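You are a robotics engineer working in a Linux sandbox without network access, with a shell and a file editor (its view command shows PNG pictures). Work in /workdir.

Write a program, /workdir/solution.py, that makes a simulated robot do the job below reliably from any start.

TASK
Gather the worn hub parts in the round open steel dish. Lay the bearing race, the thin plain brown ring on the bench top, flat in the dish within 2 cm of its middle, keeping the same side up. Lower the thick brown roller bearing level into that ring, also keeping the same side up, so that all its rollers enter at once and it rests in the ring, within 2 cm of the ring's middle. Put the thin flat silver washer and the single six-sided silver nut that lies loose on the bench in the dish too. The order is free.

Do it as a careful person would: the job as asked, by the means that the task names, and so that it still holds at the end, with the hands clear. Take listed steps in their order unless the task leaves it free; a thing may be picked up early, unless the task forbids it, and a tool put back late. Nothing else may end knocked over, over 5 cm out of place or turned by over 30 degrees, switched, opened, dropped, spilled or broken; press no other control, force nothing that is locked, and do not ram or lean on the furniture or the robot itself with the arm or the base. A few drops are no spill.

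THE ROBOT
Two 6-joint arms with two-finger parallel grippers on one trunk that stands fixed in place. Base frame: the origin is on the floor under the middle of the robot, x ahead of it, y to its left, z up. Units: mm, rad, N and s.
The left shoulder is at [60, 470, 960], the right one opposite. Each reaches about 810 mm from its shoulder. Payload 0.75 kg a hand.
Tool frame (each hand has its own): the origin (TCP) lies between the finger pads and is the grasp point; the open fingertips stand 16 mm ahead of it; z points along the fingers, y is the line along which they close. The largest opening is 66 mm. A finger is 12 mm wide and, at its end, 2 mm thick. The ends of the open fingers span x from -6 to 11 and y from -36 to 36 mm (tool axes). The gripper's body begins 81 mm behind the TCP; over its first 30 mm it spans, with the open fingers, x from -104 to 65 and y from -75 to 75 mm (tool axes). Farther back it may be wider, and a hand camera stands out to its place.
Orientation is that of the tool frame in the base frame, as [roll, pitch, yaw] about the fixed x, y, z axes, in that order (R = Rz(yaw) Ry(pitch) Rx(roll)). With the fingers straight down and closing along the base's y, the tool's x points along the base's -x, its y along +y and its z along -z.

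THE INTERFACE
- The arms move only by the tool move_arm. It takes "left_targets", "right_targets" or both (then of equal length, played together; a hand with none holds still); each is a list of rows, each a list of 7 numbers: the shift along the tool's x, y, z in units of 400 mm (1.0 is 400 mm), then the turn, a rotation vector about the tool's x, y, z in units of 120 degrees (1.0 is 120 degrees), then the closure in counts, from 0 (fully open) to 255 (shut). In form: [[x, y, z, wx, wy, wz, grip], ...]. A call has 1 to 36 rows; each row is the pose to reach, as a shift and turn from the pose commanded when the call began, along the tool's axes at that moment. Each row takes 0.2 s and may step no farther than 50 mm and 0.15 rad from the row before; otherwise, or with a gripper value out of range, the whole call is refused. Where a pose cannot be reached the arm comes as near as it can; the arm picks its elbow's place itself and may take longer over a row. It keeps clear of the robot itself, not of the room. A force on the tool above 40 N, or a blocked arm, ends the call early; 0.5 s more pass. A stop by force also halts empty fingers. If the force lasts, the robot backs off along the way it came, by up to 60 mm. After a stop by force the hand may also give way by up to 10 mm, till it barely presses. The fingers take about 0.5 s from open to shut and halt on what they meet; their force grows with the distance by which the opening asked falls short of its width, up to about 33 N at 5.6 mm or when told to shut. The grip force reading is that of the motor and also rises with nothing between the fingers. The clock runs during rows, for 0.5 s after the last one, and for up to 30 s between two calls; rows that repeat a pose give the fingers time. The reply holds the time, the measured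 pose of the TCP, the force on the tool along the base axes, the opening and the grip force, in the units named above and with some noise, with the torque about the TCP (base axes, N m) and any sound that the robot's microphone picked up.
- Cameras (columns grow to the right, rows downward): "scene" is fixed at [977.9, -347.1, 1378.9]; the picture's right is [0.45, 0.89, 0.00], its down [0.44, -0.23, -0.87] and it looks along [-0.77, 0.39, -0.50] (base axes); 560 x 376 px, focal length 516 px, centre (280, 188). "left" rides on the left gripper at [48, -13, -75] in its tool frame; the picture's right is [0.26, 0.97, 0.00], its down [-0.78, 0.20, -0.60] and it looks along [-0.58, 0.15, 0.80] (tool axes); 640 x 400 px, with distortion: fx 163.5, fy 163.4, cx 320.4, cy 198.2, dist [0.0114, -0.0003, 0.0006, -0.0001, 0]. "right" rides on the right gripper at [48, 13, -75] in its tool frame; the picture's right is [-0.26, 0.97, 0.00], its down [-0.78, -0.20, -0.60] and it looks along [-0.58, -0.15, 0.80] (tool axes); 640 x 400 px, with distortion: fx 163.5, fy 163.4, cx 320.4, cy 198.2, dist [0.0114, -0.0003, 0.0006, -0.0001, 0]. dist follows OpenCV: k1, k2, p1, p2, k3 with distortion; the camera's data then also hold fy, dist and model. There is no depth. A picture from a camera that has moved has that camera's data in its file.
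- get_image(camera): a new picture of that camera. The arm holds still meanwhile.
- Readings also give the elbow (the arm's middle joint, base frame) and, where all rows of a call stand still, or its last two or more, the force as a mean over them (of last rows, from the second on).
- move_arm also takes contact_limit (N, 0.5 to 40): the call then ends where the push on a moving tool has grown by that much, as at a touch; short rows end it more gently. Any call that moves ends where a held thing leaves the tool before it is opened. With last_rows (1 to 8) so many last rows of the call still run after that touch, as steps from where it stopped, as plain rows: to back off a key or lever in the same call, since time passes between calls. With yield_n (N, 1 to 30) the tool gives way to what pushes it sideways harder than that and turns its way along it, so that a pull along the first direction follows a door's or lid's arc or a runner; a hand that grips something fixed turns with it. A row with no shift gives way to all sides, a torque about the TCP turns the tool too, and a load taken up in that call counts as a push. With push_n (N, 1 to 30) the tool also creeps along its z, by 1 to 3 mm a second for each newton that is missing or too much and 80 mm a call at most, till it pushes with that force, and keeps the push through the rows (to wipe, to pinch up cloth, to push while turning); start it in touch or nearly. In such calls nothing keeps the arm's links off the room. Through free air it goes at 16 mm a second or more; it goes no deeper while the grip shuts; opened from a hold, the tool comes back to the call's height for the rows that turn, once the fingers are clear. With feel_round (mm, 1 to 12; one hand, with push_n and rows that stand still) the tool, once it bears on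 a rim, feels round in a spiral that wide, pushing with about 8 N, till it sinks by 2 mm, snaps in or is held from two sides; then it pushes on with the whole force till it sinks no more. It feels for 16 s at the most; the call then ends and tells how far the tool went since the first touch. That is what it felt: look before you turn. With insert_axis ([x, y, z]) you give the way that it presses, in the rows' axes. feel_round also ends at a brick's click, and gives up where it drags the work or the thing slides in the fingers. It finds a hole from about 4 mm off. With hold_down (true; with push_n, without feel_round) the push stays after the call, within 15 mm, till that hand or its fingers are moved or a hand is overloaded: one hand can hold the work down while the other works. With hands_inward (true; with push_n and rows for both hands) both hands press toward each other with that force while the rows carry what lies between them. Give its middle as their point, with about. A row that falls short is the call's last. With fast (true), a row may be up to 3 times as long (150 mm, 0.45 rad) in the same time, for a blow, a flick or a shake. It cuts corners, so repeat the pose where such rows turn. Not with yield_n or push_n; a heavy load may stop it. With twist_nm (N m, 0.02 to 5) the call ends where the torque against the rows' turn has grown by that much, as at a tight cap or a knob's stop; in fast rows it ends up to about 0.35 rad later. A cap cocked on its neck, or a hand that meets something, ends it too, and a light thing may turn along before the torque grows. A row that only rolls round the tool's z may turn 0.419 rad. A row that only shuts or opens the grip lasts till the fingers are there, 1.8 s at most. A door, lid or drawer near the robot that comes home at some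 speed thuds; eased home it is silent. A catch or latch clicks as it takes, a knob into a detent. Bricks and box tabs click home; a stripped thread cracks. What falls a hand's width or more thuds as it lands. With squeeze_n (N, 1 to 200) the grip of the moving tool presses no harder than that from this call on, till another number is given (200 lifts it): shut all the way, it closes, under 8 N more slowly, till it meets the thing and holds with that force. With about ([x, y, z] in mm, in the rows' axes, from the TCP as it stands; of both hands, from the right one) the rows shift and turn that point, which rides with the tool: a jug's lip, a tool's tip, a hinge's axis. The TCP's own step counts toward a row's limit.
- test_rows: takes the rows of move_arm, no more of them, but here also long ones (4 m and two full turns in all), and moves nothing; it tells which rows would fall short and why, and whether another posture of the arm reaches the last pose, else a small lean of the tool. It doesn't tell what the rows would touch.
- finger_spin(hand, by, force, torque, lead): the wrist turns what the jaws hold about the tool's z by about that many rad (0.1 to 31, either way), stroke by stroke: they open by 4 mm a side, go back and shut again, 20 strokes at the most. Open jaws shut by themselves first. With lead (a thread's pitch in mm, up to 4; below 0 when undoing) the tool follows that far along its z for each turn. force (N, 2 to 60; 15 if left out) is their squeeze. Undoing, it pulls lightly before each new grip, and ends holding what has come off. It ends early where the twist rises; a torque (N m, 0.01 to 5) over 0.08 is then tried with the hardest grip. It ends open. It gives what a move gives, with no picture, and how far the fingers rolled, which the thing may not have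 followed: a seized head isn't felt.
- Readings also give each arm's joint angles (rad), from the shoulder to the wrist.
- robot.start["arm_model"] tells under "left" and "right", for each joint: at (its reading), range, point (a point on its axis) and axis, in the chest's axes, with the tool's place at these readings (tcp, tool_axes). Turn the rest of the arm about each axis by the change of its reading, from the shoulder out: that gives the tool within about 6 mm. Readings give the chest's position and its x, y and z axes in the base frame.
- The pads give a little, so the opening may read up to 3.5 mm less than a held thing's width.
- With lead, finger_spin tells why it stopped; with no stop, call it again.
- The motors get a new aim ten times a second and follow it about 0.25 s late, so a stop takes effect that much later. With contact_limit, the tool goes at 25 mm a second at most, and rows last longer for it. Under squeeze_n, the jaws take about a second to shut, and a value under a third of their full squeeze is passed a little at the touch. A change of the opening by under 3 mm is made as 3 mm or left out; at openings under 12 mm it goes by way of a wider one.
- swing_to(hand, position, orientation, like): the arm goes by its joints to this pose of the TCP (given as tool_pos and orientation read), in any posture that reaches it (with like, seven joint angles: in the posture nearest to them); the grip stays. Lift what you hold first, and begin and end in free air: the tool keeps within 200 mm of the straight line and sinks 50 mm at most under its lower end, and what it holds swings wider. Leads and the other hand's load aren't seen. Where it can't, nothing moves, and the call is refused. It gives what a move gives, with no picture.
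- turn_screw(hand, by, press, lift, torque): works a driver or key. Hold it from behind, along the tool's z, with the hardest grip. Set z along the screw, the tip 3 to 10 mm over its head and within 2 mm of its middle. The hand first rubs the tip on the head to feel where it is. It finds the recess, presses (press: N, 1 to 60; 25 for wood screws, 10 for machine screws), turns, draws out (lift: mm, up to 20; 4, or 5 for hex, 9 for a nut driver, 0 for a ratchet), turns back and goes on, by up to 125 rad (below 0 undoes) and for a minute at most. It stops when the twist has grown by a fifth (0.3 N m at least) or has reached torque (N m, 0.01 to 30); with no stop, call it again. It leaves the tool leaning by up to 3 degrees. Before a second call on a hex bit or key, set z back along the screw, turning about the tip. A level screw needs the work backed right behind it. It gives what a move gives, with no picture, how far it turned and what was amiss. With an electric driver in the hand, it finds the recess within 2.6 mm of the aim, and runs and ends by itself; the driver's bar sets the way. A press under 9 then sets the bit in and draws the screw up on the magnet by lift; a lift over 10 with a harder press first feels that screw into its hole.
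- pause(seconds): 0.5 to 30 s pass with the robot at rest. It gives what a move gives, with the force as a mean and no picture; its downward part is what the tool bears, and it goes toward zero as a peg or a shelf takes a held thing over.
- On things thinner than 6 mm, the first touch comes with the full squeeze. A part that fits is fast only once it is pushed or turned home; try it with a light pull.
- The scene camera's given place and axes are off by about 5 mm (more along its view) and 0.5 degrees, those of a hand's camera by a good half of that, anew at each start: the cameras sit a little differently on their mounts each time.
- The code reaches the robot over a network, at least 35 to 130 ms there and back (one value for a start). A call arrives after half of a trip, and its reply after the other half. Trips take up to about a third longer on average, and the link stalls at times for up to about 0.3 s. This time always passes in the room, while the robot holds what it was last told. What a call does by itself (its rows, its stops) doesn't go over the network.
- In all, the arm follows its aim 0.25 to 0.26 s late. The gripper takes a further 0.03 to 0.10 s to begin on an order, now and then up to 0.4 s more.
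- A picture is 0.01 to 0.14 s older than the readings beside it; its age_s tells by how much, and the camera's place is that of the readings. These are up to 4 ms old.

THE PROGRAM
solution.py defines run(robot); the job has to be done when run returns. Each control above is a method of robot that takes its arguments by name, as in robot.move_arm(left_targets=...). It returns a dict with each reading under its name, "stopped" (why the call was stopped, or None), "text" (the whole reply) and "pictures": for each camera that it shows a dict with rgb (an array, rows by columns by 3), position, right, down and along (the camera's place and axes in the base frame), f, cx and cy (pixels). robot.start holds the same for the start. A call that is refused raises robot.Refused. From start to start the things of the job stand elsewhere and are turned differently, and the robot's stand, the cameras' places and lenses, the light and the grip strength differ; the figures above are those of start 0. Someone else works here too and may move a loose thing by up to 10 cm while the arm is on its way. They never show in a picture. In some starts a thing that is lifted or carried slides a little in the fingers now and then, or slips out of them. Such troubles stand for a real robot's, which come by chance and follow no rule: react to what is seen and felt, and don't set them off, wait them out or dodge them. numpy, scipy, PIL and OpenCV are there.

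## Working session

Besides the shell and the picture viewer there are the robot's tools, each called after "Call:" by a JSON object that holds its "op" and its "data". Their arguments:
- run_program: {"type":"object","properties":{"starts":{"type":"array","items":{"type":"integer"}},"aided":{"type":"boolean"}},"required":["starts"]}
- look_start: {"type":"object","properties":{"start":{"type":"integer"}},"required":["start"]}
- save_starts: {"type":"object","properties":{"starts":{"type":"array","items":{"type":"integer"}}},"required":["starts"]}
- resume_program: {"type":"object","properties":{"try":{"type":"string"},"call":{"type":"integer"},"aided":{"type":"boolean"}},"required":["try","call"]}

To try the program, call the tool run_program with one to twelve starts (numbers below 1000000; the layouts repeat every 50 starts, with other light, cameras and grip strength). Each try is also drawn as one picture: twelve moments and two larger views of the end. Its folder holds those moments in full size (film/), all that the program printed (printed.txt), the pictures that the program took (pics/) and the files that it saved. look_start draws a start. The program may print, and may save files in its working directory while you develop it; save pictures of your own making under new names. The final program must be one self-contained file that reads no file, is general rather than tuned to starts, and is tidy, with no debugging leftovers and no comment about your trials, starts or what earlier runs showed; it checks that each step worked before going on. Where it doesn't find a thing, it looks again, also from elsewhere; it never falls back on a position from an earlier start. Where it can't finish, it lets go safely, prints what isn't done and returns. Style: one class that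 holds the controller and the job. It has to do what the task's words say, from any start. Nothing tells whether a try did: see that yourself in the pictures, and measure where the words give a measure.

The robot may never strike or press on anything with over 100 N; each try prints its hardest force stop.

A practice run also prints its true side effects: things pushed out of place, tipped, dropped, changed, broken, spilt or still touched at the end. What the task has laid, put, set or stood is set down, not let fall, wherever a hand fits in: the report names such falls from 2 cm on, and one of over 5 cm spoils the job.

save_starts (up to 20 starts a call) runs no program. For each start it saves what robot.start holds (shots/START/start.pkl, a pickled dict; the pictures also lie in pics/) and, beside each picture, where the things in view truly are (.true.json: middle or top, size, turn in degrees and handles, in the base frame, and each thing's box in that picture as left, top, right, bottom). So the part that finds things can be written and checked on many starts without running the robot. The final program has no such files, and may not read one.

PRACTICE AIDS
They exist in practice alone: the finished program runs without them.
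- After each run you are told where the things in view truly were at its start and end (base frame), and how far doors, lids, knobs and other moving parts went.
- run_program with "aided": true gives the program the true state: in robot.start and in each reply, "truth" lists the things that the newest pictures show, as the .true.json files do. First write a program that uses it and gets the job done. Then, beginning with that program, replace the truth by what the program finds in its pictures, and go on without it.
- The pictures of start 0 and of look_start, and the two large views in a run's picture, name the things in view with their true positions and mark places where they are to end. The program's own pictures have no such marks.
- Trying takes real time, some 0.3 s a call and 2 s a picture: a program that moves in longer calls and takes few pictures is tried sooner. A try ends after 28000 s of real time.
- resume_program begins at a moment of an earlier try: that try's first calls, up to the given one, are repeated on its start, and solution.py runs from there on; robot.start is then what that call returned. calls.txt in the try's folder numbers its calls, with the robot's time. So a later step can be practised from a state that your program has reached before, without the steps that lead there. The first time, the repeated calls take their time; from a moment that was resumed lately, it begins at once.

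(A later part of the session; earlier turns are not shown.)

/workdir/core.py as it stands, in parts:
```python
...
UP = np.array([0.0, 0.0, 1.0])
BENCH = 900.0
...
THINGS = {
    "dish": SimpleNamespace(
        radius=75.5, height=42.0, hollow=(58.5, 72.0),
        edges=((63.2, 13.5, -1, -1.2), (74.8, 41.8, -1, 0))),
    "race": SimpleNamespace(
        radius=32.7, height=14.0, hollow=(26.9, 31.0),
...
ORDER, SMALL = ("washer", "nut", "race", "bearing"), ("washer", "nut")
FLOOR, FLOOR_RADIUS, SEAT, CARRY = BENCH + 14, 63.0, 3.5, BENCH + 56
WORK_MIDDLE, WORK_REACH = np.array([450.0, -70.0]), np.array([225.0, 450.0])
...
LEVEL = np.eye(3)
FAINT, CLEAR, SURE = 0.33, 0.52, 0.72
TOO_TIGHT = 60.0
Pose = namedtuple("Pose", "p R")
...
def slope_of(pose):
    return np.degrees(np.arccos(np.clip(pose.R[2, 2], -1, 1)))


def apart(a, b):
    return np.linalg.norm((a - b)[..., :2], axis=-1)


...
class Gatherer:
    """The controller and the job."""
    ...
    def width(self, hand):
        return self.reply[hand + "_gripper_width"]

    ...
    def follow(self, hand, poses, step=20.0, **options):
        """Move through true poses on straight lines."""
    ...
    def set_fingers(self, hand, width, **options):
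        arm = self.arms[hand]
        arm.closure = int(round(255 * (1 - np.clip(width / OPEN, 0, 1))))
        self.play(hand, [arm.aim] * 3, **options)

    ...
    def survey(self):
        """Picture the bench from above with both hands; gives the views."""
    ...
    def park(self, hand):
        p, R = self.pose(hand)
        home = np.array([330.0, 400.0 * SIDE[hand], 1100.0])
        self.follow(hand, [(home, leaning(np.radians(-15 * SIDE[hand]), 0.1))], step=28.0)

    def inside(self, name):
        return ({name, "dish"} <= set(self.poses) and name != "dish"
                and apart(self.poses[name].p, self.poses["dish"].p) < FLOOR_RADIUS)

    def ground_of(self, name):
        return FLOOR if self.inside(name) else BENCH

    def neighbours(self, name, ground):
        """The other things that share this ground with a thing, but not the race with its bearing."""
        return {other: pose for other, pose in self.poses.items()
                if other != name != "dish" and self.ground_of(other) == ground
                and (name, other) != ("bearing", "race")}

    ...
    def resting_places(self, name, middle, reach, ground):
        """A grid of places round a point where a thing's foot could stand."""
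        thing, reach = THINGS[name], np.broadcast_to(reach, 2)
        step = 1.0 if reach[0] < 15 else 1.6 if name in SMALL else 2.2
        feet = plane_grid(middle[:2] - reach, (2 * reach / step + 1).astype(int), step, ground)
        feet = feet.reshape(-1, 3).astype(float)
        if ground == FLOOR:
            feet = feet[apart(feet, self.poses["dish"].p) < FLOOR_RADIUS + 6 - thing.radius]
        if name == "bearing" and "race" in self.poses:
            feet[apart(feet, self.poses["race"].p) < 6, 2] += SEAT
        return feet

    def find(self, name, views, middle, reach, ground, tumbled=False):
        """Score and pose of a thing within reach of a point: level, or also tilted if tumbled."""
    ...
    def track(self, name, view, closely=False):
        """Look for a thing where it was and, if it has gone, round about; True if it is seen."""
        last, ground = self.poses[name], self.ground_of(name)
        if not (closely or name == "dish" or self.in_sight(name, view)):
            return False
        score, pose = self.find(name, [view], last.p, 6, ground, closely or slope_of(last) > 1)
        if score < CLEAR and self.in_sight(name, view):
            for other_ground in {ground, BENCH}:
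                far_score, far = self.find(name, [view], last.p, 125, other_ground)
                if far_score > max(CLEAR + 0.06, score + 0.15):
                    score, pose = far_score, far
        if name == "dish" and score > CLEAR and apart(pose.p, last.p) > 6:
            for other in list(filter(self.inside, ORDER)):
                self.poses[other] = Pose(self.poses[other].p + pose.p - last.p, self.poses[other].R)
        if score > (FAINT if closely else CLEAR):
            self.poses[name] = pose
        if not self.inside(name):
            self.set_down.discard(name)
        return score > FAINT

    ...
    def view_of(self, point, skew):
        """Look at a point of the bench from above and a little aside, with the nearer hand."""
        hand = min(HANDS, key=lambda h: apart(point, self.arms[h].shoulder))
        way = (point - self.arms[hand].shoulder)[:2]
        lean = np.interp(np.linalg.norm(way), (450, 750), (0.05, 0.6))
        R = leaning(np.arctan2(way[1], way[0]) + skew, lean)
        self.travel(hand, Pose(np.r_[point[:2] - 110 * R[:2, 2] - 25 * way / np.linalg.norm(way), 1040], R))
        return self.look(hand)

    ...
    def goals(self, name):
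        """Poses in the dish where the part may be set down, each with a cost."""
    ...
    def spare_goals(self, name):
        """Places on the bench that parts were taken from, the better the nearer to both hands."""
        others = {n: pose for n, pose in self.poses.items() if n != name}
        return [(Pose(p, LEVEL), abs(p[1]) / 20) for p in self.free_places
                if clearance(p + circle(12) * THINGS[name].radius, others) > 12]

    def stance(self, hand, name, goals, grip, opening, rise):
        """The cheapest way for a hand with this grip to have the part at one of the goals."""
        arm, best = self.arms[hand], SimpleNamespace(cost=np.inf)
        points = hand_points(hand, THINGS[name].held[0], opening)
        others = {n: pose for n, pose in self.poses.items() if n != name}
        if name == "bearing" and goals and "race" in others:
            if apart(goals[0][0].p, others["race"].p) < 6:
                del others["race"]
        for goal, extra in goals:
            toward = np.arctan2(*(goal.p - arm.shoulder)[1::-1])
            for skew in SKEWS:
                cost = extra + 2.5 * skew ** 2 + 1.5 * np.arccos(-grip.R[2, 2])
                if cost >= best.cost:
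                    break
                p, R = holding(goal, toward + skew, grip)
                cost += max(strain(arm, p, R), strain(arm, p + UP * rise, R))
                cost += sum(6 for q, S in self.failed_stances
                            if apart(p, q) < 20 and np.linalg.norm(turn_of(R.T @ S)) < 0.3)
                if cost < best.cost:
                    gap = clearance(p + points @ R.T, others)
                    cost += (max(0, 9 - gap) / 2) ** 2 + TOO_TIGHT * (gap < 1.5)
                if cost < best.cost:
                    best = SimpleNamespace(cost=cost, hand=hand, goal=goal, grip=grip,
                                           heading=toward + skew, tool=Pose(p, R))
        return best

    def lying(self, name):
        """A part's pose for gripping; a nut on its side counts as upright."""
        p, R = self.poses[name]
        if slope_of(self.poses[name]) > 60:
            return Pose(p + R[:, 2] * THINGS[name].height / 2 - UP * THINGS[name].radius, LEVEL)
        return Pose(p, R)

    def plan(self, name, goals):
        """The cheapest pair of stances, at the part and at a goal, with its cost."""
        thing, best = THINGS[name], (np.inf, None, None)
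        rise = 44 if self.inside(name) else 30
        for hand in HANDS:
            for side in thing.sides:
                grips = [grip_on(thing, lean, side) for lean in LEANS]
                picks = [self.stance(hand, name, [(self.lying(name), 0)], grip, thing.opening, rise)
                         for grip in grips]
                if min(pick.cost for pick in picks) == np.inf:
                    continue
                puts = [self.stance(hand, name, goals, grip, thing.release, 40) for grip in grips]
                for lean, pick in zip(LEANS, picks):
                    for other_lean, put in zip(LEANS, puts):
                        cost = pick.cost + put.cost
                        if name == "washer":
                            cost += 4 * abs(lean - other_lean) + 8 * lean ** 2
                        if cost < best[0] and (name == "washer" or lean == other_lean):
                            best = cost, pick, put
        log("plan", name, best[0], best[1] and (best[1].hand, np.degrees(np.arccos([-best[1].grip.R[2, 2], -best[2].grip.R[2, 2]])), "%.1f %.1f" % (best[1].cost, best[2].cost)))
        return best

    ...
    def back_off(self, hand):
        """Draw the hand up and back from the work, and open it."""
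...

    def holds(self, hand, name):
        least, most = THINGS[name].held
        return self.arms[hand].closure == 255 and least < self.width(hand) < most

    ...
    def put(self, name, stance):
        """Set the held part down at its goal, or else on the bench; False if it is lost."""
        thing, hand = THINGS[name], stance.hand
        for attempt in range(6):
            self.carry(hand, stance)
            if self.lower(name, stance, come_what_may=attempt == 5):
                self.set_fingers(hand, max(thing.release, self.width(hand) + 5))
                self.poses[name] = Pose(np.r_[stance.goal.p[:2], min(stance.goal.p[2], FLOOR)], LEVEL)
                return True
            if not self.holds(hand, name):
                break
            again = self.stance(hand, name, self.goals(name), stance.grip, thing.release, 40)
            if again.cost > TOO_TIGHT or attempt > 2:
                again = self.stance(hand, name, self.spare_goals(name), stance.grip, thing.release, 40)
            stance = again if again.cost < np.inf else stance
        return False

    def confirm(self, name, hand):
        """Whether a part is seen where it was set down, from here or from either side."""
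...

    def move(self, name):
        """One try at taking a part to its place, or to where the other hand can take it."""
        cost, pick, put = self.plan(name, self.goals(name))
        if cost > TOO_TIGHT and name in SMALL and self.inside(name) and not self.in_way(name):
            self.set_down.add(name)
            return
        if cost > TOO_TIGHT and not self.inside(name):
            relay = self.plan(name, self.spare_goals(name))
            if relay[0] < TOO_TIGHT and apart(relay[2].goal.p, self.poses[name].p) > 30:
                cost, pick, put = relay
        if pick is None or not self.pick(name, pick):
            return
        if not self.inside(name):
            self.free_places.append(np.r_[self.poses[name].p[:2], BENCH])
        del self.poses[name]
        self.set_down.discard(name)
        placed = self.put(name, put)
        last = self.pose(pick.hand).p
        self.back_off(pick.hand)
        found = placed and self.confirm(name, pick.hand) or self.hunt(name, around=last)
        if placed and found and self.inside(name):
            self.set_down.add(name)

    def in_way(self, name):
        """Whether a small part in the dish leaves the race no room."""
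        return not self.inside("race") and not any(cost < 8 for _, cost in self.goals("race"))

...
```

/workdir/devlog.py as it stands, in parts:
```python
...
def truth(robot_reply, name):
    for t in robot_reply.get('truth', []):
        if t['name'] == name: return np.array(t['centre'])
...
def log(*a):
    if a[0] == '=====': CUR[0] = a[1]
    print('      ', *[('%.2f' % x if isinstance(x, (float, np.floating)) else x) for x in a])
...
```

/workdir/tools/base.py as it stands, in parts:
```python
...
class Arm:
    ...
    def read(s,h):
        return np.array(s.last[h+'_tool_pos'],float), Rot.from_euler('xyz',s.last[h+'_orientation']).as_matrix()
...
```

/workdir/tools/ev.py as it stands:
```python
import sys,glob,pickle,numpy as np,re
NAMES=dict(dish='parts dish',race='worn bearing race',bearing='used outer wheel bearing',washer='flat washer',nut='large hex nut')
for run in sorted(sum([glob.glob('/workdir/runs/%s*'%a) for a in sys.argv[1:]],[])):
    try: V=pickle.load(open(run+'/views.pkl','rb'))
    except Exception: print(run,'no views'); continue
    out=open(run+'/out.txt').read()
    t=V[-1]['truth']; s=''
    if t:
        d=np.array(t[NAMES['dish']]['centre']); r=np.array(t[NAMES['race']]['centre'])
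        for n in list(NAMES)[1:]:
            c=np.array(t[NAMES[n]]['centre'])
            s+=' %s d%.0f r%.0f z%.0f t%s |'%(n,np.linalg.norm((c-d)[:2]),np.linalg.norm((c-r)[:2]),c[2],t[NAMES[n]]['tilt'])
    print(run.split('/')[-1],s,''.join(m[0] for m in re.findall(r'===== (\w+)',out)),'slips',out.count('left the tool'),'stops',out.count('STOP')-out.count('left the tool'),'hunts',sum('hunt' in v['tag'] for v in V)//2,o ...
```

View /workdir/runs/012_start0/film.png

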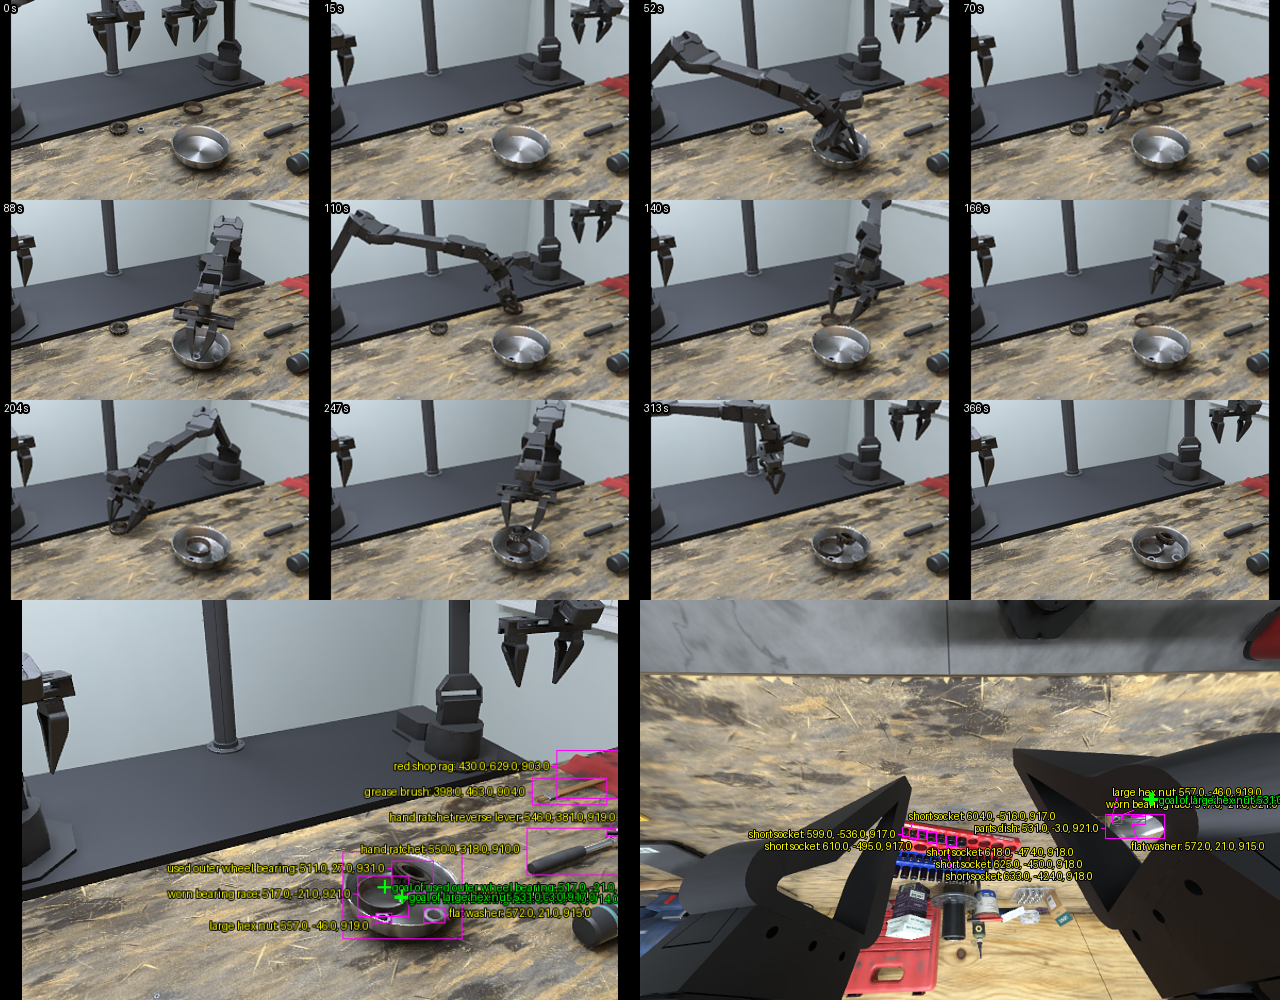

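```bash
cd /workdir && python3 - <<'EOF'
s=open('core.py').read()
def rep(a,b,n=1):
    global s
    assert s.count(a)==n,(a,s.count(a))
    s=s.replace(a,b)
def between(a,b,new):
    global s
    i=s.index(a); j=s.index(b,i); s=s[:i]+new+s[j:]
rep('''        """The other things that share this ground with a thing, but not the race with its bearing."""''',
    '''        """The other things on this ground; the race and the bearing don't count for each other."""''')
rep('''and (name, other) != ("bearing", "race")}''','''and {name, other} != {"bearing", "race"}}''')
rep("0.33, 0.52, 0.72","0.33, 0.52, 0.66")
rep("key=lambda h: apart(point, self.arms[h].shoulder))","key=lambda h: apart(point, self.arms[h].shoulder) - 120 * (h == self.active))")
between("    def lying(","    def plan(",'''    def lying(self, name):
        """A part's pose for gripping: upright for a nut on its side, clear of the race for a bearing."""
        p, R = self.poses[name]
        if slope_of(self.poses[name]) > 60:
            return Pose(p + R[:, 2] * THINGS[name].height / 2 - UP * THINGS[name].radius, LEVEL)
        return Pose(p + UP * 1.5 * self.in_race(name, p), R)

''')
rep('''    def ground_of(''','''    def in_race(self, name, p):
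        return name == "bearing" and "race" in self.poses and apart(p, self.poses["race"].p) < 6

    def ground_of(''')
rep('''        if name == "bearing" and "race" in self.poses:
            feet[apart(feet, self.poses["race"].p) < 6, 2] += SEAT
        return feet
''','''        return feet + np.outer(self.in_race(name, feet), UP * SEAT)
''')
rep('''        if name == "bearing" and goals and "race" in others:
            if apart(goals[0][0].p, others["race"].p) < 6:
                del others["race"]
''','''        if goals and self.in_race(name, goals[0][0].p):
            del others["race"]
''')
rep('''    def holds(self''','''    def let_go(self, hand, opening):
        """Open the fingers, first lowering whatever is still between them until it bears."""
        p, R = self.pose(hand)
        while self.arms[hand].closure == 255 and self.width(hand) > 1.5 and p[2] > BENCH + 24:
            self.follow(hand, [(p - UP * 8, R)], step=4.0, free=False)
            if self.pose(hand).p[2] > p[2] - 3:
                break
            p = np.r_[p[:2], self.pose(hand).p[2]]
        self.set_fingers(hand, max(opening, self.width(hand) + 5))

    def holds(self''')
rep('''            stance = again if again.cost < np.inf else stance
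        return False
''','''            stance = again if again.cost < np.inf else stance
        self.let_go(hand, thing.release)
        return False
''')
between("    def move(self","        if not self.inside(name):\n            self.free_places",'''    def move(self, name, aside):
        """One try at taking a part to its place, or aside to where it can be gripped anew."""
        cost, pick, put = self.plan(name, [] if aside else self.goals(name))
        if cost > TOO_TIGHT and not aside and self.lies_well(name):
            self.set_down.add(name)
            return
        if cost > TOO_TIGHT:
            relay = self.plan(name, self.spare_goals(name))
            if relay[0] < cost - 30 and apart(relay[2].goal.p, self.poses[name].p) > 30:
                cost, pick, put = relay
        if pick is None or not self.pick(name, pick):
            return
''')
s=s[:s.index("    def in_way(")]+'''    def lies_well(self, name):
        """Whether a part lies as it should; a small one also has to leave room for the race."""
        if not self.inside(name):
            return False
        pose = self.poses[name]
        if name == "race":
            most = 19.0 if self.inside("bearing") else 16.5
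            return slope_of(pose) < 4 and apart(pose.p, self.poses["dish"].p) < most
        if name == "bearing":
            return (self.lies_well("race") and slope_of(pose) < 6
                    and apart(pose.p, self.poses["race"].p) < 4)
        return self.inside("race") or any(cost < 8 for _, cost in self.goals("race"))

    def missing(self):
        return [name for name in ORDER if not (name in self.set_down and self.lies_well(name))]

    def gather(self):
        views = self.survey()
        for name in THINGS:
            score, pose = self.find(name, views, WORK_MIDDLE, WORK_REACH, BENCH)
            if score > CLEAR:
                self.poses[name] = pose
        tries = Counter()
        while "dish" in self.poses or self.hunt("dish"):
            missing = self.missing()
            due = [name for name in missing
                   if tries[name] < 12 and (name != "bearing" or "race" not in missing)]
            if not due:
                break
            name = due[0]
            tries[name] += 1
            aside = name == "race" and self.inside("bearing")
            log("=====", "bearing" if aside else name, tries[name], aside)
            if name in self.poses:
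                self.move("bearing" if aside else name, aside)
            elif not self.hunt(name):
                tries[name] += 5

    def run(self):
        try:
            self.gather()
        except self.robot.Refused as refusal:
            print("The robot refused a move:", refusal)
            if self.active:
                self.let_go(self.active, 0)
                self.back_off(self.active)
        if self.active:
            self.park(self.active)
        missing = self.missing()
        print("Not in place: " + ", ".join(missing) if missing else "All parts are in the dish.")
'''
open('core.py','w').write(s)
EOF
cat > inject.py <<'EOF'


_carry = Gatherer.carry
_rng = np.random.default_rng()
DROPS = Counter(washer=1, nut=1, race=1, bearing=1)
def carry(self, hand, stance):
    name = CUR[0]
    if DROPS[name] > 0 and stance.goal.p[2] > BENCH + 5 and self.holds(hand, name):
        DROPS[name] -= 1
        p = self.pose(hand).p; d = (p - stance.tool.p) * [1, 1, 0]; n = np.linalg.norm(d)
        off = d / (n + 1e-6) * min(n, _rng.uniform(0, 85)) + np.r_[_rng.normal(0, 3, 2), 0]
        _carry(self, hand, SimpleNamespace(tool=Pose(stance.tool.p + off, stance.tool.R), goal=stance.goal))
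        print('   INJECT', name, off, 'from dish', apart(stance.goal.p + off, self.poses['dish'].p))
        self.set_fingers(hand, self.width(hand) + 9); self.set_fingers(hand, 0)
        print('   LANDED', self.robot.truth.get(dict(race='worn bearing race', bearing='used outer wheel bearing', washer='flat washer', nut='large hex nut')[name]))
        return False
    return _carry(self, hand, stance)
Gatherer.carry = carry
EOF
sed -i "/LANDED/d" inject.py
python3 - <<'EOF'
s=open('/workdir/devlog.py').read()
s+='''
FULL = dict(dish='parts dish', race='worn bearing race', bearing='used outer wheel bearing', washer='flat washer', nut='large hex nut')
_hunt = Gatherer.hunt
def hunt(self, name, around=None):
    r = _hunt(self, name, around); t = self.robot.truth.get(FULL[name], {})
    print('   HUNT', name, self.poses[name].p if r else None, '%.0f' % slope_of(self.poses[name]) if r else '', 'TRUE', t.get('centre'), t.get('tilt'), t.get('foot_top_z')); return r
Gatherer.hunt = hunt
'''
open('/workdir/devlog.py','w').write(s)
EOF
python3 -c "import core" && cat core.py devlog.py inject.py > solution.py
```

```text
(no output)
```

Call:
{"op": "run_program", "data": {"starts": [14,15,16,17], "aided": true}}

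```text
start 14: the program ran to its end; ended at 710 s after 397 calls; force stops 0; side effects: none; picture: runs/013_start14/film.png
truly, at the start (base frame, mm): worn bearing race middle [505.0, 104.0, 907.0], turned 103.0 degrees; dish top [494.0, -47.0, 914.0], turned 174.0 degrees; used outer wheel bearing middle [417.0, -185.0, 908.0], turned 5.0 degrees; flat washer middle [317.0, -61.0, 901.0], turned -73.0 degrees; parts dish middle [494.0, -47.0, 921.0], turned 174.0 degrees; large hex nut middle [370.0, -100.0, 905.0], turned -90.0 degrees; red shop rag middle [430.0, 629.0, 903.0], its own corners [[311.0, 744.0, 901.0], [316.0, 517.0, 901.0], [549.0, 518.0, 901.0], [550.0, 744.0, 901.0]], 97% lying open; grease brush middle [398.0, 463.0, 904.0], turned -89.0 degrees; hub dust cap middle [610.0, 630.0, 920.0], turned -90.0 degrees; hand ratchet drive square middle [550.0, 410.0, 921.0], turned to -0.0 degrees (shut 0.0, open 360.0); hand ratchet reverse lever middle [546.0, 381.0, 919.0], turned to -30.0 degrees (shut -30.0, open 30.0); hub dust cap middle [630.0, 720.0, 920.0], turned -90.0 degrees
truly, at the end (base frame, mm): worn bearing race middle [498.0, -44.0, 921.0], turned 117.0 degrees; dish top [496.0, -46.0, 914.0], turned 175.0 degrees; used outer wheel bearing middle [498.0, -44.0, 927.0], turned 31.0 degrees; parts dish middle [496.0, -46.0, 921.0], turned 175.0 degrees; large hex nut middle [540.0, -56.0, 919.0], turned -59.0 degrees; grease brush middle [398.0, 463.0, 904.0], turned -89.0 degrees; hand ratchet reverse lever middle [546.0, 381.0, 919.0], turned to -30.0 degrees (shut -30.0, open 30.0); hand ratchet drive square middle [550.0, 410.0, 921.0], turned to -0.0 degrees (shut 0.0, open 360.0); hand ratchet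 middle [550.0, 318.0, 910.0], turned -90.0 degrees; red shop rag middle [430.0, 629.0, 903.0], its own corners [[311.0, 744.0, 901.0], [316.0, 517.0, 901.0], [549.0, 518.0, 901.0], [550.0, 744.0, 901.0]], 97% lying open; short socket middle [610.0, -495.0, 917.0], turned -139.0 degrees; short socket middle [618.0, -474.0, 918.0], turned -35.0 degrees; short socket middle [604.0, -516.0, 917.0], turned -107.0 degrees; short socket middle [625.0, -450.0, 918.0], turned -109.0 degrees; short socket middle [633.0, -424.0, 918.0], turned -105.0 degrees; short socket middle [641.0, -396.0, 918.0], turned -103.0 degrees
truly, parts that move: hand ratchet drive square turns from 0 (shut) to 360 (open) degrees: -0 at the start, -0 to -0 on the way, -0 at the end; hand ratchet reverse lever turns from -30 (shut) to 30 (open) degrees: -30 at the start, -30 to -30 on the way, -30 at the end; universal joint head turns from -28 (shut) to 28 (open) degrees: 13 at the start, 13 to 13 on the way, 13 at the end; cordless ratchet trigger slides from 0 (shut) to 4 (open) mm: -0 at the start, -0 to -0 on the way, -0 at the end; cordless ratchet reverse lever turns from -30 (shut) to 30 (open) degrees: -30 at the start, -30 to -30 on the way, -30 at the end; cordless ratchet drive square turns from 0 (shut) to 360 (open) degrees: 0 at the start, 0 to 0 on the way, 0 at the end
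All parts are in the dish.

start 15: the program ran to its end; ended at 634 s after 372 calls; force stops 0; side effects: none; picture: runs/013_start15/film.png
truly, at the start (base frame, mm): worn bearing race middle [368.0, 6.0, 907.0], turned 158.0 degrees; dish top [473.0, -134.0, 914.0], turned -1.0 degrees; used outer wheel bearing middle [437.0, -310.0, 908.0], turned -34.0 degrees; flat washer middle [262.0, -14.0, 901.0], turned -70.0 degrees; parts dish middle [473.0, -134.0, 921.0], turned -1.0 degrees; large hex nut middle [320.0, -200.0, 905.0], turned -90.0 degrees; hand ratchet middle [500.0, 218.0, 910.0], turned -90.0 degrees; short socket middle [591.0, -496.0, 918.0], turned -103.0 degrees; grease brush middle [349.0, 363.0, 904.0], turned -89.0 degrees; short socket middle [583.0, -524.0, 918.0], turned -105.0 degrees; short socket middle [574.0, -550.0, 918.0], turned -109.0 degrees; battery pack middle [630.0, 99.0, 921.0], turned 97.0 degrees; deep socket middle [658.0, -421.0, 935.0], turned 95.0 degrees; deep socket middle [652.0, -442.0, 935.0], turned 25.0 degrees; deep socket middle [644.0, -464.0, 935.0], turned 65.0 degrees; deep socket middle [664.0, -400.0, 935.0], turned 15.0 degrees
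truly, at the end (base frame, mm): worn bearing race middle [468.0, -134.0, 921.0], turned 138.0 degrees; dish top [473.0, -132.0, 914.0], turned -4.0 degrees; used outer wheel bearing middle [468.0, -135.0, 926.0], turned -20.0 degrees; parts dish middle [473.0, -132.0, 921.0], turned -4.0 degrees; large hex nut middle [522.0, -131.0, 919.0], turned 174.0 degrees; hand ratchet drive square middle [500.0, 310.0, 921.0], turned to -0.0 degrees (shut 0.0, open 360.0); hand ratchet reverse lever middle [496.0, 281.0, 919.0], turned to -30.0 degrees (shut -30.0, open 30.0); hand ratchet middle [500.0, 218.0, 910.0], turned -90.0 degrees; short socket middle [591.0, -496.0, 918.0], turned -103.0 degrees; short socket middle [583.0, -524.0, 918.0], turned -105.0 degrees; short socket middle [574.0, -550.0, 918.0], turned -109.0 degrees; short socket middle [568.0, -574.0, 918.0], turned -35.0 degrees; cordless ratchet drive square middle [630.0, 350.0, 931.0], turned to 0.0 degrees (shut 0.0, open 360.0); cordless ratchet reverse lever middle [626.0, 319.0, 929.0], turned to -30.0 degrees (shut -30.0, open 30.0); socket tray middle [604.0, -518.0, 919.0], turned -105.0 degrees; deep socket middle [636.0, -488.0, 935.0], turned -83.0 degrees
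truly, parts that move: cordless ratchet trigger slides from 0 (shut) to 4 (open) mm: -0 at the start, -0 to -0 on the way, -0 at the end; hand ratchet reverse lever turns from -30 (shut) to 30 (open) degrees: -30 at the start, -30 to -30 on the way, -30 at the end; hand ratchet drive square turns from 0 (shut) to 360 (open) degrees: -0 at the start, -0 to -0 on the way, -0 at the end; cordless ratchet reverse lever turns from -30 (shut) to 30 (open) degrees: -30 at the start, -30 to -30 on the way, -30 at the end; cordless ratchet drive square turns from 0 (shut) to 360 (open) degrees: 0 at the start, 0 to 0 on the way, 0 at the end
All parts are in the dish.

start 16: the program did not end by itself; ended at 466 s after 327 calls; force stops 0; side effects: old race is still touched; old race does not stay where it was left; picture: runs/013_start16/film.png
truly, at the start (base frame, mm): worn bearing race middle [484.0, 259.0, 907.0], turned 130.0 degrees; dish top [524.0, 51.0, 914.0], turned -95.0 degrees; used outer wheel bearing middle [461.0, -169.0, 908.0], turned 45.0 degrees; flat washer middle [400.0, 174.0, 901.0], turned -171.0 degrees; parts dish middle [524.0, 51.0, 921.0], turned -95.0 degrees; large hex nut middle [420.0, 50.0, 905.0], turned -90.0 degrees; grease brush middle [448.0, 613.0, 904.0], turned -89.0 degrees; red shop rag middle [480.0, 779.0, 903.0], its own corners [[361.0, 894.0, 901.0], [366.0, 667.0, 901.0], [599.0, 668.0, 901.0], [600.0, 894.0, 901.0]], 97% lying open
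truly, at the end (base frame, mm): worn bearing race middle [518.0, 58.0, 928.0], turned 102.0 degrees; dish top [525.0, 51.0, 914.0], turned -96.0 degrees; used outer wheel bearing middle [461.0, -169.0, 908.0], turned 45.0 degrees; parts dish middle [525.0, 51.0, 921.0], turned -96.0 degrees; large hex nut middle [571.0, 50.0, 919.0], turned -95.0 degrees; deep socket middle [769.0, -130.0, 935.0], turned 45.0 degrees; deep socket middle [764.0, -150.0, 935.0], turned 15.0 degrees; deep socket middle [758.0, -171.0, 935.0], turned 95.0 degrees; deep socket middle [752.0, -192.0, 935.0], turned 25.0 degrees; short socket middle [691.0, -246.0, 918.0], turned -103.0 degrees; deep socket middle [744.0, -214.0, 935.0], turned 65.0 degrees; short socket middle [683.0, -274.0, 918.0], turned -105.0 degrees; deep socket middle [736.0, -238.0, 935.0], turned -83.0 degrees; short socket middle [643.0, -406.0, 917.0], turned -111.0 degrees; socket tray middle [704.0, -268.0, 919.0], turned -105.0 degrees; short socket middle [649.0, -386.0, 917.0], turned -131.0 degrees
truly, parts that move: cordless ratchet trigger slides from 0 (shut) to 4 (open) mm: -0 at the start, -0 to -0 on the way, -0 at the end; hand ratchet reverse lever turns from -30 (shut) to 30 (open) degrees: -30 at the start, -30 to -30 on the way, -30 at the end; hand ratchet drive square turns from 0 (shut) to 360 (open) degrees: -0 at the start, -0 to -0 on the way, -0 at the end; universal joint head turns from -28 (shut) to 28 (open) degrees: 13 at the start, 13 to 13 on the way, 13 at the end; cordless ratchet reverse lever turns from -30 (shut) to 30 (open) degrees: -30 at the start, -30 to -30 on the way, -30 at the end; cordless ratchet drive square turns from 0 (shut) to 360 (open) degrees: 0 at the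 start, 0 to 0 on the way, 0 at the end

start 17: the program ran to its end; ended at 974 s after 452 calls; force stops 0; side effects: old bearing tipped; spindle washer on the floor; spindle washer was dropped, not set down; flat washer was let fall 89 cm into its place; picture: runs/013_start17/film.png
truly, at the start (base frame, mm): worn bearing race middle [479.0, 102.0, 907.0], turned 159.0 degrees; dish top [517.0, -39.0, 914.0], turned 169.0 degrees; used outer wheel bearing middle [463.0, -250.0, 908.0], turned -116.0 degrees; flat washer middle [312.0, 70.0, 901.0], turned -29.0 degrees; parts dish middle [517.0, -39.0, 921.0], turned 169.0 degrees; large hex nut middle [370.0, -100.0, 905.0], turned -90.0 degrees; hand ratchet middle [550.0, 318.0, 910.0], turned -90.0 degrees
truly, at the end (base frame, mm): worn bearing race middle [510.0, -38.0, 921.0], turned -166.0 degrees; dish top [517.0, -39.0, 914.0], turned 169.0 degrees; used outer wheel bearing middle [487.0, -124.0, 926.0], turned -70.0 degrees; parts dish middle [517.0, -39.0, 921.0], turned 169.0 degrees; large hex nut middle [550.0, -5.0, 919.0], turned -60.0 degrees; hand ratchet reverse lever middle [546.0, 381.0, 919.0], turned to -30.0 degrees (shut -30.0, open 30.0); hand ratchet middle [550.0, 318.0, 910.0], turned -90.0 degrees; short socket middle [612.0, -495.0, 917.0], turned -140.0 degrees; short socket middle [620.0, -473.0, 918.0], turned -35.0 degrees; short socket middle [606.0, -516.0, 917.0], turned -107.0 degrees; short socket middle [627.0, -449.0, 918.0], turned -109.0 degrees; short socket middle [601.0, -536.0, 917.0], turned -131.0 degrees; short socket middle [634.0, -423.0, 918.0], turned -105.0 degrees; short socket middle [596.0, -556.0, 917.0], turned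 -111.0 degrees; short socket middle [643.0, -396.0, 918.0], turned -103.0 degrees; socket tray middle [656.0, -418.0, 919.0], turned -105.0 degrees
truly, parts that move: cordless ratchet trigger slides from 0 (shut) to 4 (open) mm: -0 at the start, -0 to -0 on the way, -0 at the end; hand ratchet reverse lever turns from -30 (shut) to 30 (open) degrees: -30 at the start, -30 to -30 on the way, -30 at the end; hand ratchet drive square turns from 0 (shut) to 360 (open) degrees: -0 at the start, -0 to -0 on the way, -0 at the end; cordless ratchet reverse lever turns from -30 (shut) to 30 (open) degrees: -30 at the start, -30 to -30 on the way, -30 at the end; cordless ratchet drive square turns from 0 (shut) to 360 (open) degrees: 0 at the start, 0 to 0 on the way, 0 at the end; universal joint head turns from -28 (shut) to 28 (open) degrees: 13 at the start, 13 to 13 on the way, 13 at the end
Not in place: washer, bearing
```

```bash
cd /workdir && python3 tools/ev.py 013; for r in runs/013*; do echo $r; grep "=====\|INJECT\|HUNT\|plan\|STOP\|closed\|down" $r/out.txt | sed 's/  */ /g; s/array//' | cut -c1-120; done
```

```text
013_start14  race d3 r0 z921 t0 | bearing d3 r0 z927 t3 | washer d48 r45 z915 t0 | nut d45 r44 z919 t0 | wwnwwwwwwwwwwnrrbbb slips 0 stops 0 hunts 11 All parts are in the dish.
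013_start15  race d5 r0 z921 t0 | bearing d6 r1 z926 t0 | washer d48 r53 z915 t0 | nut d49 r54 z919 t0 | wwnwwwwwwwwwwnrrbbbbb slips 1 stops 0 hunts 12 All parts are in the dish.
/workdir/runs/013_start16 no views
013_start17  race d7 r0 z921 t0 | bearing d90 r89 z926 t74 | washer d357 r351 z1 t180 | nut d47 r52 z919 t0 | wwwwwwwwwwwwnnrrbbb slips 0 stops 0 hunts 65 Not in place: washer, bearing
runs/013_start14
 ===== washer 1 False
 plan washer 3.46 ('right', ([ 6., 33.]), '0.2 1.3')
 closed 24.10 32.70 [-0.1 1.6 0.7]
 INJECT washer [-43.3 -3.8 0. ] from dish 30.610015514515922
 HUNT washer [488.8 -13.9 914. ] 0 TRUE [489.0, -12.0, 915.0] 0 [914.0, 916.0]
 ===== washer 2 False
 plan washer 5.21 ('right', ([33., 33.]), '1.2 1.4')
 closed 23.70 32.70 [ 2.2 -0.5 1.4]
 down [ 0.9 -0.2 0.7]
 ===== nut 1 False
 plan nut 6.81 ('right', ([39., 39.]), '2.2 4.6')
 closed 20.20 33.30 [0.1 0.8 1.2]
 INJECT nut [-17.5 -18.8 0. ] from dish 34.02764837623116
 HUNT nut [477.1 -23.9 914. ] 0 TRUE [477.0, -22.0, 919.0] 0 [914.0, 925.0]
 ===== washer 3 False
 plan washer 10.07 ('right', ([33., 33.]), '4.5 2.9')
 ===== washer 4 False
 plan washer 5.83 ('right', ([27., 33.]), '0.7 2.9')
 closed 23.90 32.90 [ 3.6 -0.6 1.3]
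 down [0.8 0.3 1.2]
 ===== washer 5 False
 plan washer 9.05 ('right', ([33., 33.]), '3.4 3.0')
 closed 23.90 32.90 [1. 2.7 1.3]
 down [1.1 1.8 1. ]
 ===== washer 6 False
 plan washer 8.94 ('right', ([33., 33.]), '3.3 3.0')
 closed 23.90 33.40 [0.2 1.7 1.2]
 down [0.8 1. 1.3]
 ===== washer 7 False
 plan washer 8.24 ('right', ([33., 33.]), '2.7 2.9')
 closed 23.90 33.00 [1.9 1.3 1.5]
 down [1.3 0.8 1.2]
 ===== washer 8 False
 plan washer 6.64 ('right', ([33., 33.]), '1.0 3.0')
 closed 23.90 32.70 [1.6 0.4 1.2]
 down [ 0.7 -0.2 1.5]
 ===== washer 9 False
 plan washer 6.91 ('right', ([33., 33.]), '1.3 3.0')
 closed 23.90 32.90 [1.5 0.1 1.2]
 down [0.5 0.5 1.1]
 ===== washer 10 False
 plan washer 8.29 ('right', ([33., 33.]), '2.6 3.0')
 closed 23.90 32.60 [1.1 0.7 1.3]
 down [0.4 0.4 1.3]
 ===== washer 11 False
 plan washer 7.12 ('right', ([33., 33.]), '1.4 3.1')
 closed 23.90 32.70 [1.3 1.7 1. ]
 down [-0.1 0.8 1.3]
 ===== washer 12 False
 plan washer 6.88 ('right', ([33., 33.]), '1.2 3.0')
 closed 23.90 32.90 [2.3 0.5 1.3]
 down [1.7 0.7 1. ]
 ===== nut 2 False
 plan nut 7.69 ('right', ([27., 27.]), '1.0 6.7')
 closed 20.20 33.10 [-0.4 -0.9 -0.9]
 down [ 1. 0.4 -0.6]
 ===== race 1 False
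 plan race 4.55 ('left', ([39., 39.]), '1.4 3.1')
 closed 6.20 32.80 [ 0.8 -0.6 0.5]
 INJECT race [ 5.2 31.7 0. ] from dish 26.270627112631075
 HUNT race [506.4 -32. 914. ] 0 TRUE [506.0, -30.0, 922.0] 2 [914.0, 930.0]
 ===== race 2 False
 plan race 3.19 ('right', ([27., 27.]), '0.9 2.3')
 closed 6.40 32.90 [-0.7 0.9 -0.9]
 down [ 2. 1.5 -0.1]
 ===== bearing 1 False
 plan bearing 1.35 ('right', ([20., 20.]), '0.5 0.8')
 closed 55.90 33.30 [0.6 0.4 1.3]
 INJECT bearing [ -3.3 -15.5 0. ] from dish 19.850906530381
 HUNT bearing [489.4 -65.5 923. ] 11 TRUE [484.0, -66.0, 936.0] 0 [928.0, 945.0]
 ===== bearing 2 False
 plan bearing 2.81 ('right', ([20., 20.]), '1.8 1.0')
 closed 54.50 33.00 [ 0.7 1.4 -0.3]
 down [1.7 2.6 8.6]
 down [0.4 0.8 8.6]
 down [0.6 1.2 7. ]
 down [ 2.5 0.9 11.4]
 down [0.1 1.1 1.1]
 ===== bearing 3 False
 plan bearing 1.57 ('right', ([27., 27.]), '0.9 0.7')
 closed 55.40 32.60 [ 0.2 0.2 -0.2]
 down [1.6 2.7 3.1]
runs/013_start15
 ===== washer 1 False
 plan washer 2.12 ('right', ([ 6., 13.]), '0.2 1.4')
 closed 24.10 25.30 [0.7 0.5 0.3]
 INJECT washer [-7.8 7.1 0. ] from dish 49.480210305689106
 HUNT washer [490.1 -93.6 914. ] 0 TRUE [489.0, -91.0, 915.0] 0 [914.0, 916.0]
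 ===== washer 2 False
 plan washer 8.36 ('right', ([13., 13.]), '6.5 1.4')
 closed 24.10 25.10 [0.6 0.1 0.2]
 down [-0.2 0.9 1. ]
 ===== nut 1 False
 plan nut 3.05 ('right', ([20., 20.]), '0.5 2.5')
 closed 19.90 24.40 [-1. -0.2 -0.1]
 INJECT nut [-55.7 -24.4 0. ] from dish 15.229194466950833
 HUNT nut [ 465.2 -147.9 914. ] 0 TRUE [464.0, -146.0, 919.0] 0 [914.0, 925.0]
 ===== washer 3 False
 plan washer 8.31 ('right', ([13., 13.]), '4.2 3.7')
 closed 24.10 25.40 [-0.5 -0.7 0.5]
 down [ 0.1 -0.6 1.2]
 ===== washer 4 False
 plan washer 6.48 ('right', ([20., 20.]), '1.6 3.9')
 closed 24.10 24.90 [1.1 1.5 0.4]
 down [1. 0.3 0.5]
 ===== washer 5 False
 plan washer 6.94 ('right', ([20., 20.]), '2.1 3.8')
 closed 24.10 25.10 [-1.1 2.7 0.5]
 down [0.1 1.5 0.7]
 ===== washer 6 False
 plan washer 7.39 ('right', ([20., 20.]), '2.6 3.8')
 closed 24.10 25.20 [0.9 0.9 0.5]
 down [0.3 0.2 0.6]
 ===== washer 7 False
 plan washer 6.93 ('right', ([20., 20.]), '2.1 3.8')
 closed 23.90 24.80 [-1.1 3. 0.4]
 down [ 1. -0. 0.4]
 ===== washer 8 False
 plan washer 6.30 ('right', ([20., 20.]), '1.5 3.8')
 closed 24.10 25.10 [2.2 2.6 0.4]
 down [1.3 1.8 0.5]
 ===== washer 9 False
 plan washer 7.83 ('right', ([20., 20.]), '3.1 3.8')
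 closed 24.10 25.00 [-0. 3.2 0.9]
 down [1.1 0.6 0.7]
 ===== washer 10 False
 plan washer 6.58 ('right', ([20., 20.]), '1.9 3.7')
 closed 24.10 25.40 [0.4 2.5 0.4]
 STOP 198 move_arm stopped in row 5 (right hand): the held thing left the tool; the commanded pose is now the measured o
 HUNT washer [491. -92.3 914. ] 0 TRUE [490.0, -90.0, 915.0] 0 [914.0, 916.0]
 ===== washer 11 False
 plan washer 10.37 ('right', ([13., 13.]), '6.3 3.7')
 closed 24.10 25.10 [1. 1.1 0.8]
 down [-0. 0.4 0.3]
 ===== washer 12 False
 plan washer 5.94 ('right', ([20., 20.]), '1.2 3.7')
 closed 24.10 25.10 [1.9 1.3 0.6]
 down [0.7 1.1 0.5]
 ===== nut 2 False
 plan nut 4.16 ('right', ([20., 20.]), '0.5 3.6')
 closed 20.40 24.60 [-0.4 0.6 -0.5]
 down [ 0.9 1.1 -0.6]
 ===== race 1 False
 plan race 1.80 ('right', ([13., 13.]), '0.3 1.5')
 closed 6.10 24.70 [ 0.4 0.5 -0.4]
 INJECT race [-24.8 38.6 0. ] from dish 41.06137189269758
 HUNT race [ 458.3 -111.9 914. ] 0 TRUE [457.0, -110.0, 921.0] 0 [914.0, 928.0]
 ===== race 2 False
 plan race 1.32 ('right', ([6., 6.]), '0.2 1.2')
 closed 6.30 24.60 [ 1.4 0.7 -1. ]
 down [0.2 0.9 0.9]
 ===== bearing 1 False
 plan bearing 0.31 ('right', ([6., 6.]), '0.2 0.2')
 closed 55.40 25.00 [ 0.6 -0.3 -0.6]
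 INJECT bearing [-0.9 -5.3 0. ] from dish 12.177808529378083
 HUNT bearing [ 465.5 -142.8 923.1] 18 TRUE [467.0, -139.0, 929.0] 18 [910.0, 949.0]
 ===== bearing 2 False
 plan bearing 1.41 ('right', ([27., 27.]), '0.7 0.7')
 ===== bearing 3 False
 plan bearing 4.77 ('right', ([27., 27.]), '4.1 0.7')
 ===== bearing 4 False
 plan bearing 0.31 ('right', ([6., 6.]), '0.2 0.2')
 ===== bearing 5 False
 plan bearing 1.41 ('right', ([27., 27.]), '0.7 0.7')
 closed 55.20 24.80 [-1.6 -0.1 -1.4]
 down [1.3 1.9 1.2]
runs/013_start16
 ===== washer 1 False
 plan washer 4.10 ('left', ([ 6., 39.]), '0.2 1.5')
 closed 24.20 32.10 [ 0. -0. -0.4]
 INJECT washer [-8.3 10.5 0. ] from dish 33.33026295411938
 HUNT washer [547.2 19.5 914. ] 0 TRUE [546.0, 19.0, 915.0] 0 [914.0, 916.0]
 ===== washer 2 False
 plan washer 6.14 ('left', ([33., 39.]), '1.7 1.4')
 closed 24.00 31.80 [ 0.4 -2.5 0.4]
 down [ 0.4 0.5 -1.2]
 ===== nut 1 False
 plan nut 7.02 ('left', ([45., 45.]), '2.4 4.6')
 closed 20.20 32.10 [ 0.3 0.6 -0.5]
 INJECT nut [-75.3 0.8 0. ] from dish 27.291316059059753
 HUNT nut [501.1 54.9 914. ] 0 TRUE [499.0, 55.0, 919.0] 0 [914.0, 925.0]
 ===== washer 3 False
 plan washer 13.57 ('left', ([39., 39.]), '5.7 4.2')
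 closed 24.00 32.60 [-0. 0. 0.8]
 down [-0.8 0.5 -2.5]
 ===== washer 4 False
 plan washer 9.70 ('left', ([39., 39.]), '1.7 4.3')
 closed 24.00 32.00 [ 1.6 -0.1 0.6]
 down [-1.5 -0.9 -2.1]
 ===== washer 5 False
 plan washer 9.73 ('left', ([39., 39.]), '1.7 4.3')
 closed 24.00 31.80 [2.1 0.5 0.1]
 down [ 1. -1.3 -3. ]
 ===== washer 6 False
 plan washer 15.34 ('left', ([39., 39.]), '7.4 4.3')
 closed 24.00 32.50 [ 1.4 -0.4 0.9]
 down [-0. -0. -2.9]
 ===== washer 7 False
 plan washer 11.16 ('left', ([39., 39.]), '3.2 4.3')
 closed 24.00 31.90 [ 2.2 -2. 0.5]
 down [ 0.2 -0.5 1.8]
 ===== washer 8 False
 plan washer 9.69 ('left', ([39., 39.]), '1.7 4.3')
 closed 24.00 31.90 [ 0.4 -1. 0.8]
 down [ 0.1 -1.3 -0.7]
 ===== washer 9 False
 plan washer 19.59 ('left', ([39., 39.]), '11.7 4.2')
 closed 24.00 31.70 [ 0.3 -2.1 0.8]
 down [-0.4 -0.8 -2. ]
 ===== washer 10 False
 plan washer 16.10 ('left', ([39., 39.]), '8.2 4.2')
 closed 24.00 32.30 [ 0.5 -1.1 0.5]
 down [-0.3 0. -2.4]
 ===== washer 11 False
 plan washer 12.51 ('left', ([39., 39.]), '4.5 4.3')
 closed 24.00 31.80 [ 1.1 -1.4 -0.3]
 down [-0.2 -0.2 -1.9]
 ===== washer 12 False
 plan washer 12.83 ('left', ([39., 39.]), '4.9 4.2')
 closed 24.00 32.40 [ 1.8 -0.4 0.4]
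 down [ 0.5 -0.4 -2.5]
 ===== nut 2 False
 plan nut 10.58 ('left', ([33., 33.]), '3.8 6.8')
 closed 19.80 31.80 [-0.8 0.2 -1.8]
 down [-0.9 -0.6 -1.6]
 ===== race 1 False
 plan race 2.64 ('left', ([27., 27.]), '0.7 1.9')
 closed 5.50 32.10 [ 1.1 -0.7 1.2]
 INJECT race [-16.3 43.1 0. ] from dish 54.36187270123667
 HUNT race [518. 75.3 914. ] 0 TRUE [516.0, 75.0, 921.0] 0 [914.0, 928.0]
 ===== race 2 False
 plan race 2.81 ('left', ([27., 27.]), '1.0 1.8')
 closed 5.90 32.40 [-0.4 -0.4 0.4]
runs/013_start17
 ===== washer 1 False
 plan washer 4.36 ('right', ([20., 39.]), '0.5 1.5')
 closed 0.00 26.00 [2.2 1.1 1.7]
 HUNT washer [ 675.1 -409.9 900. ] 0 TRUE [241.0, 188.0, 1.0] 180 [0.0, 2.0]
 ===== washer 2 False
 plan washer 4.93 ('right', ([27., 39.]), '0.7 1.6')
 ===== washer 3 False
 plan washer 5.33 ('right', ([20., 39.]), '0.5 2.5')
 HUNT washer [ 676.3 -409.2 900. ] 0 TRUE [241.0, 188.0, 1.0] 180 [0.0, 2.0]
 ===== washer 4 False
 plan washer 4.90 ('right', ([27., 39.]), '0.7 1.6')
 ===== washer 5 False
 plan washer 4.77 ('right', ([20., 39.]), '0.5 1.9')
 HUNT washer [ 676.7 -408.9 900. ] 0 TRUE [241.0, 188.0, 1.0] 180 [0.0, 2.0]
 ===== washer 6 False
 plan washer 4.86 ('right', ([27., 39.]), '0.7 1.5')
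 ===== washer 7 False
 plan washer 5.23 ('right', ([20., 39.]), '0.8 2.1')
 HUNT washer [ 759.6 -364.5 900. ] 0 TRUE [241.0, 188.0, 1.0] 180 [0.0, 2.0]
 ===== washer 8 False
 plan washer 9.09 ('right', ([45., 39.]), '2.2 1.6')
 HUNT washer [ 631.2 -490.6 900. ] 0 TRUE [241.0, 188.0, 1.0] 180 [0.0, 2.0]
 ===== washer 9 False
 plan washer 4.18 ('right', ([13., 33.]), '0.6 1.7')
 ===== washer 10 False
 plan washer 4.11 ('right', ([13., 39.]), '0.6 1.2')
 ===== washer 11 False
 plan washer 3.98 ('right', ([13., 39.]), '0.3 1.4')
 HUNT washer [ 676.3 -409.1 900. ] 0 TRUE [241.0, 188.0, 1.0] 180 [0.0, 2.0]
 ===== washer 12 False
 plan washer 4.85 ('right', ([27., 39.]), '0.7 1.5')
 ===== nut 1 False
 plan nut 4.62 ('right', ([39., 39.]), '2.2 2.4')
 closed 20.20 33.30 [ 0.2 0. -0.9]
 INJECT nut [-43.2 -17.7 0. ] from dish 18.670425010596603
 HUNT nut [512.5 -25.5 914. ] 0 TRUE [512.0, -25.0, 919.0] 0 [914.0, 925.0]
 ===== nut 2 False
 plan nut 3.23 ('right', ([39., 39.]), '1.2 2.1')
 closed 20.00 33.40 [1.8 0. 0.1]
 down [0.9 0. 0.1]
 ===== race 1 False
 plan race 4.70 ('left', ([39., 39.]), '1.5 3.2')
 closed 6.10 33.20 [ 0.8 -1.3 1.2]
 INJECT race [-9.8 32.4 0. ] from dish 33.22986585708672
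 HUNT race [505.5 -15.5 914. ] 0 TRUE [505.0, -16.0, 921.0] 0 [914.0, 928.0]
 ===== race 2 False
 plan race 2.18 ('right', ([33., 33.]), '0.9 1.3')
 closed 5.90 32.70 [-0.4 0.1 -1.7]
 down [-0. 1.1 1. ]
 ===== bearing 1 False
 plan bearing 1.83 ('right', ([27., 27.]), '0.8 1.0')
 closed 55.60 32.70 [ 0.7 0.4 -1. ]
 INJECT bearing [-10.7 -68. 0. ] from dish 69.09832701219246
 HUNT bearing None TRUE [487.0, -124.0, 926.0] 74 [892.0, 960.0]
 ===== bearing 2 False
 HUNT bearing None TRUE [487.0, -124.0, 926.0] 74 [892.0, 960.0]
 ===== bearing 8 False
 HUNT bearing None TRUE [487.0, -124.0, 926.0] 74 [892.0, 960.0]
```

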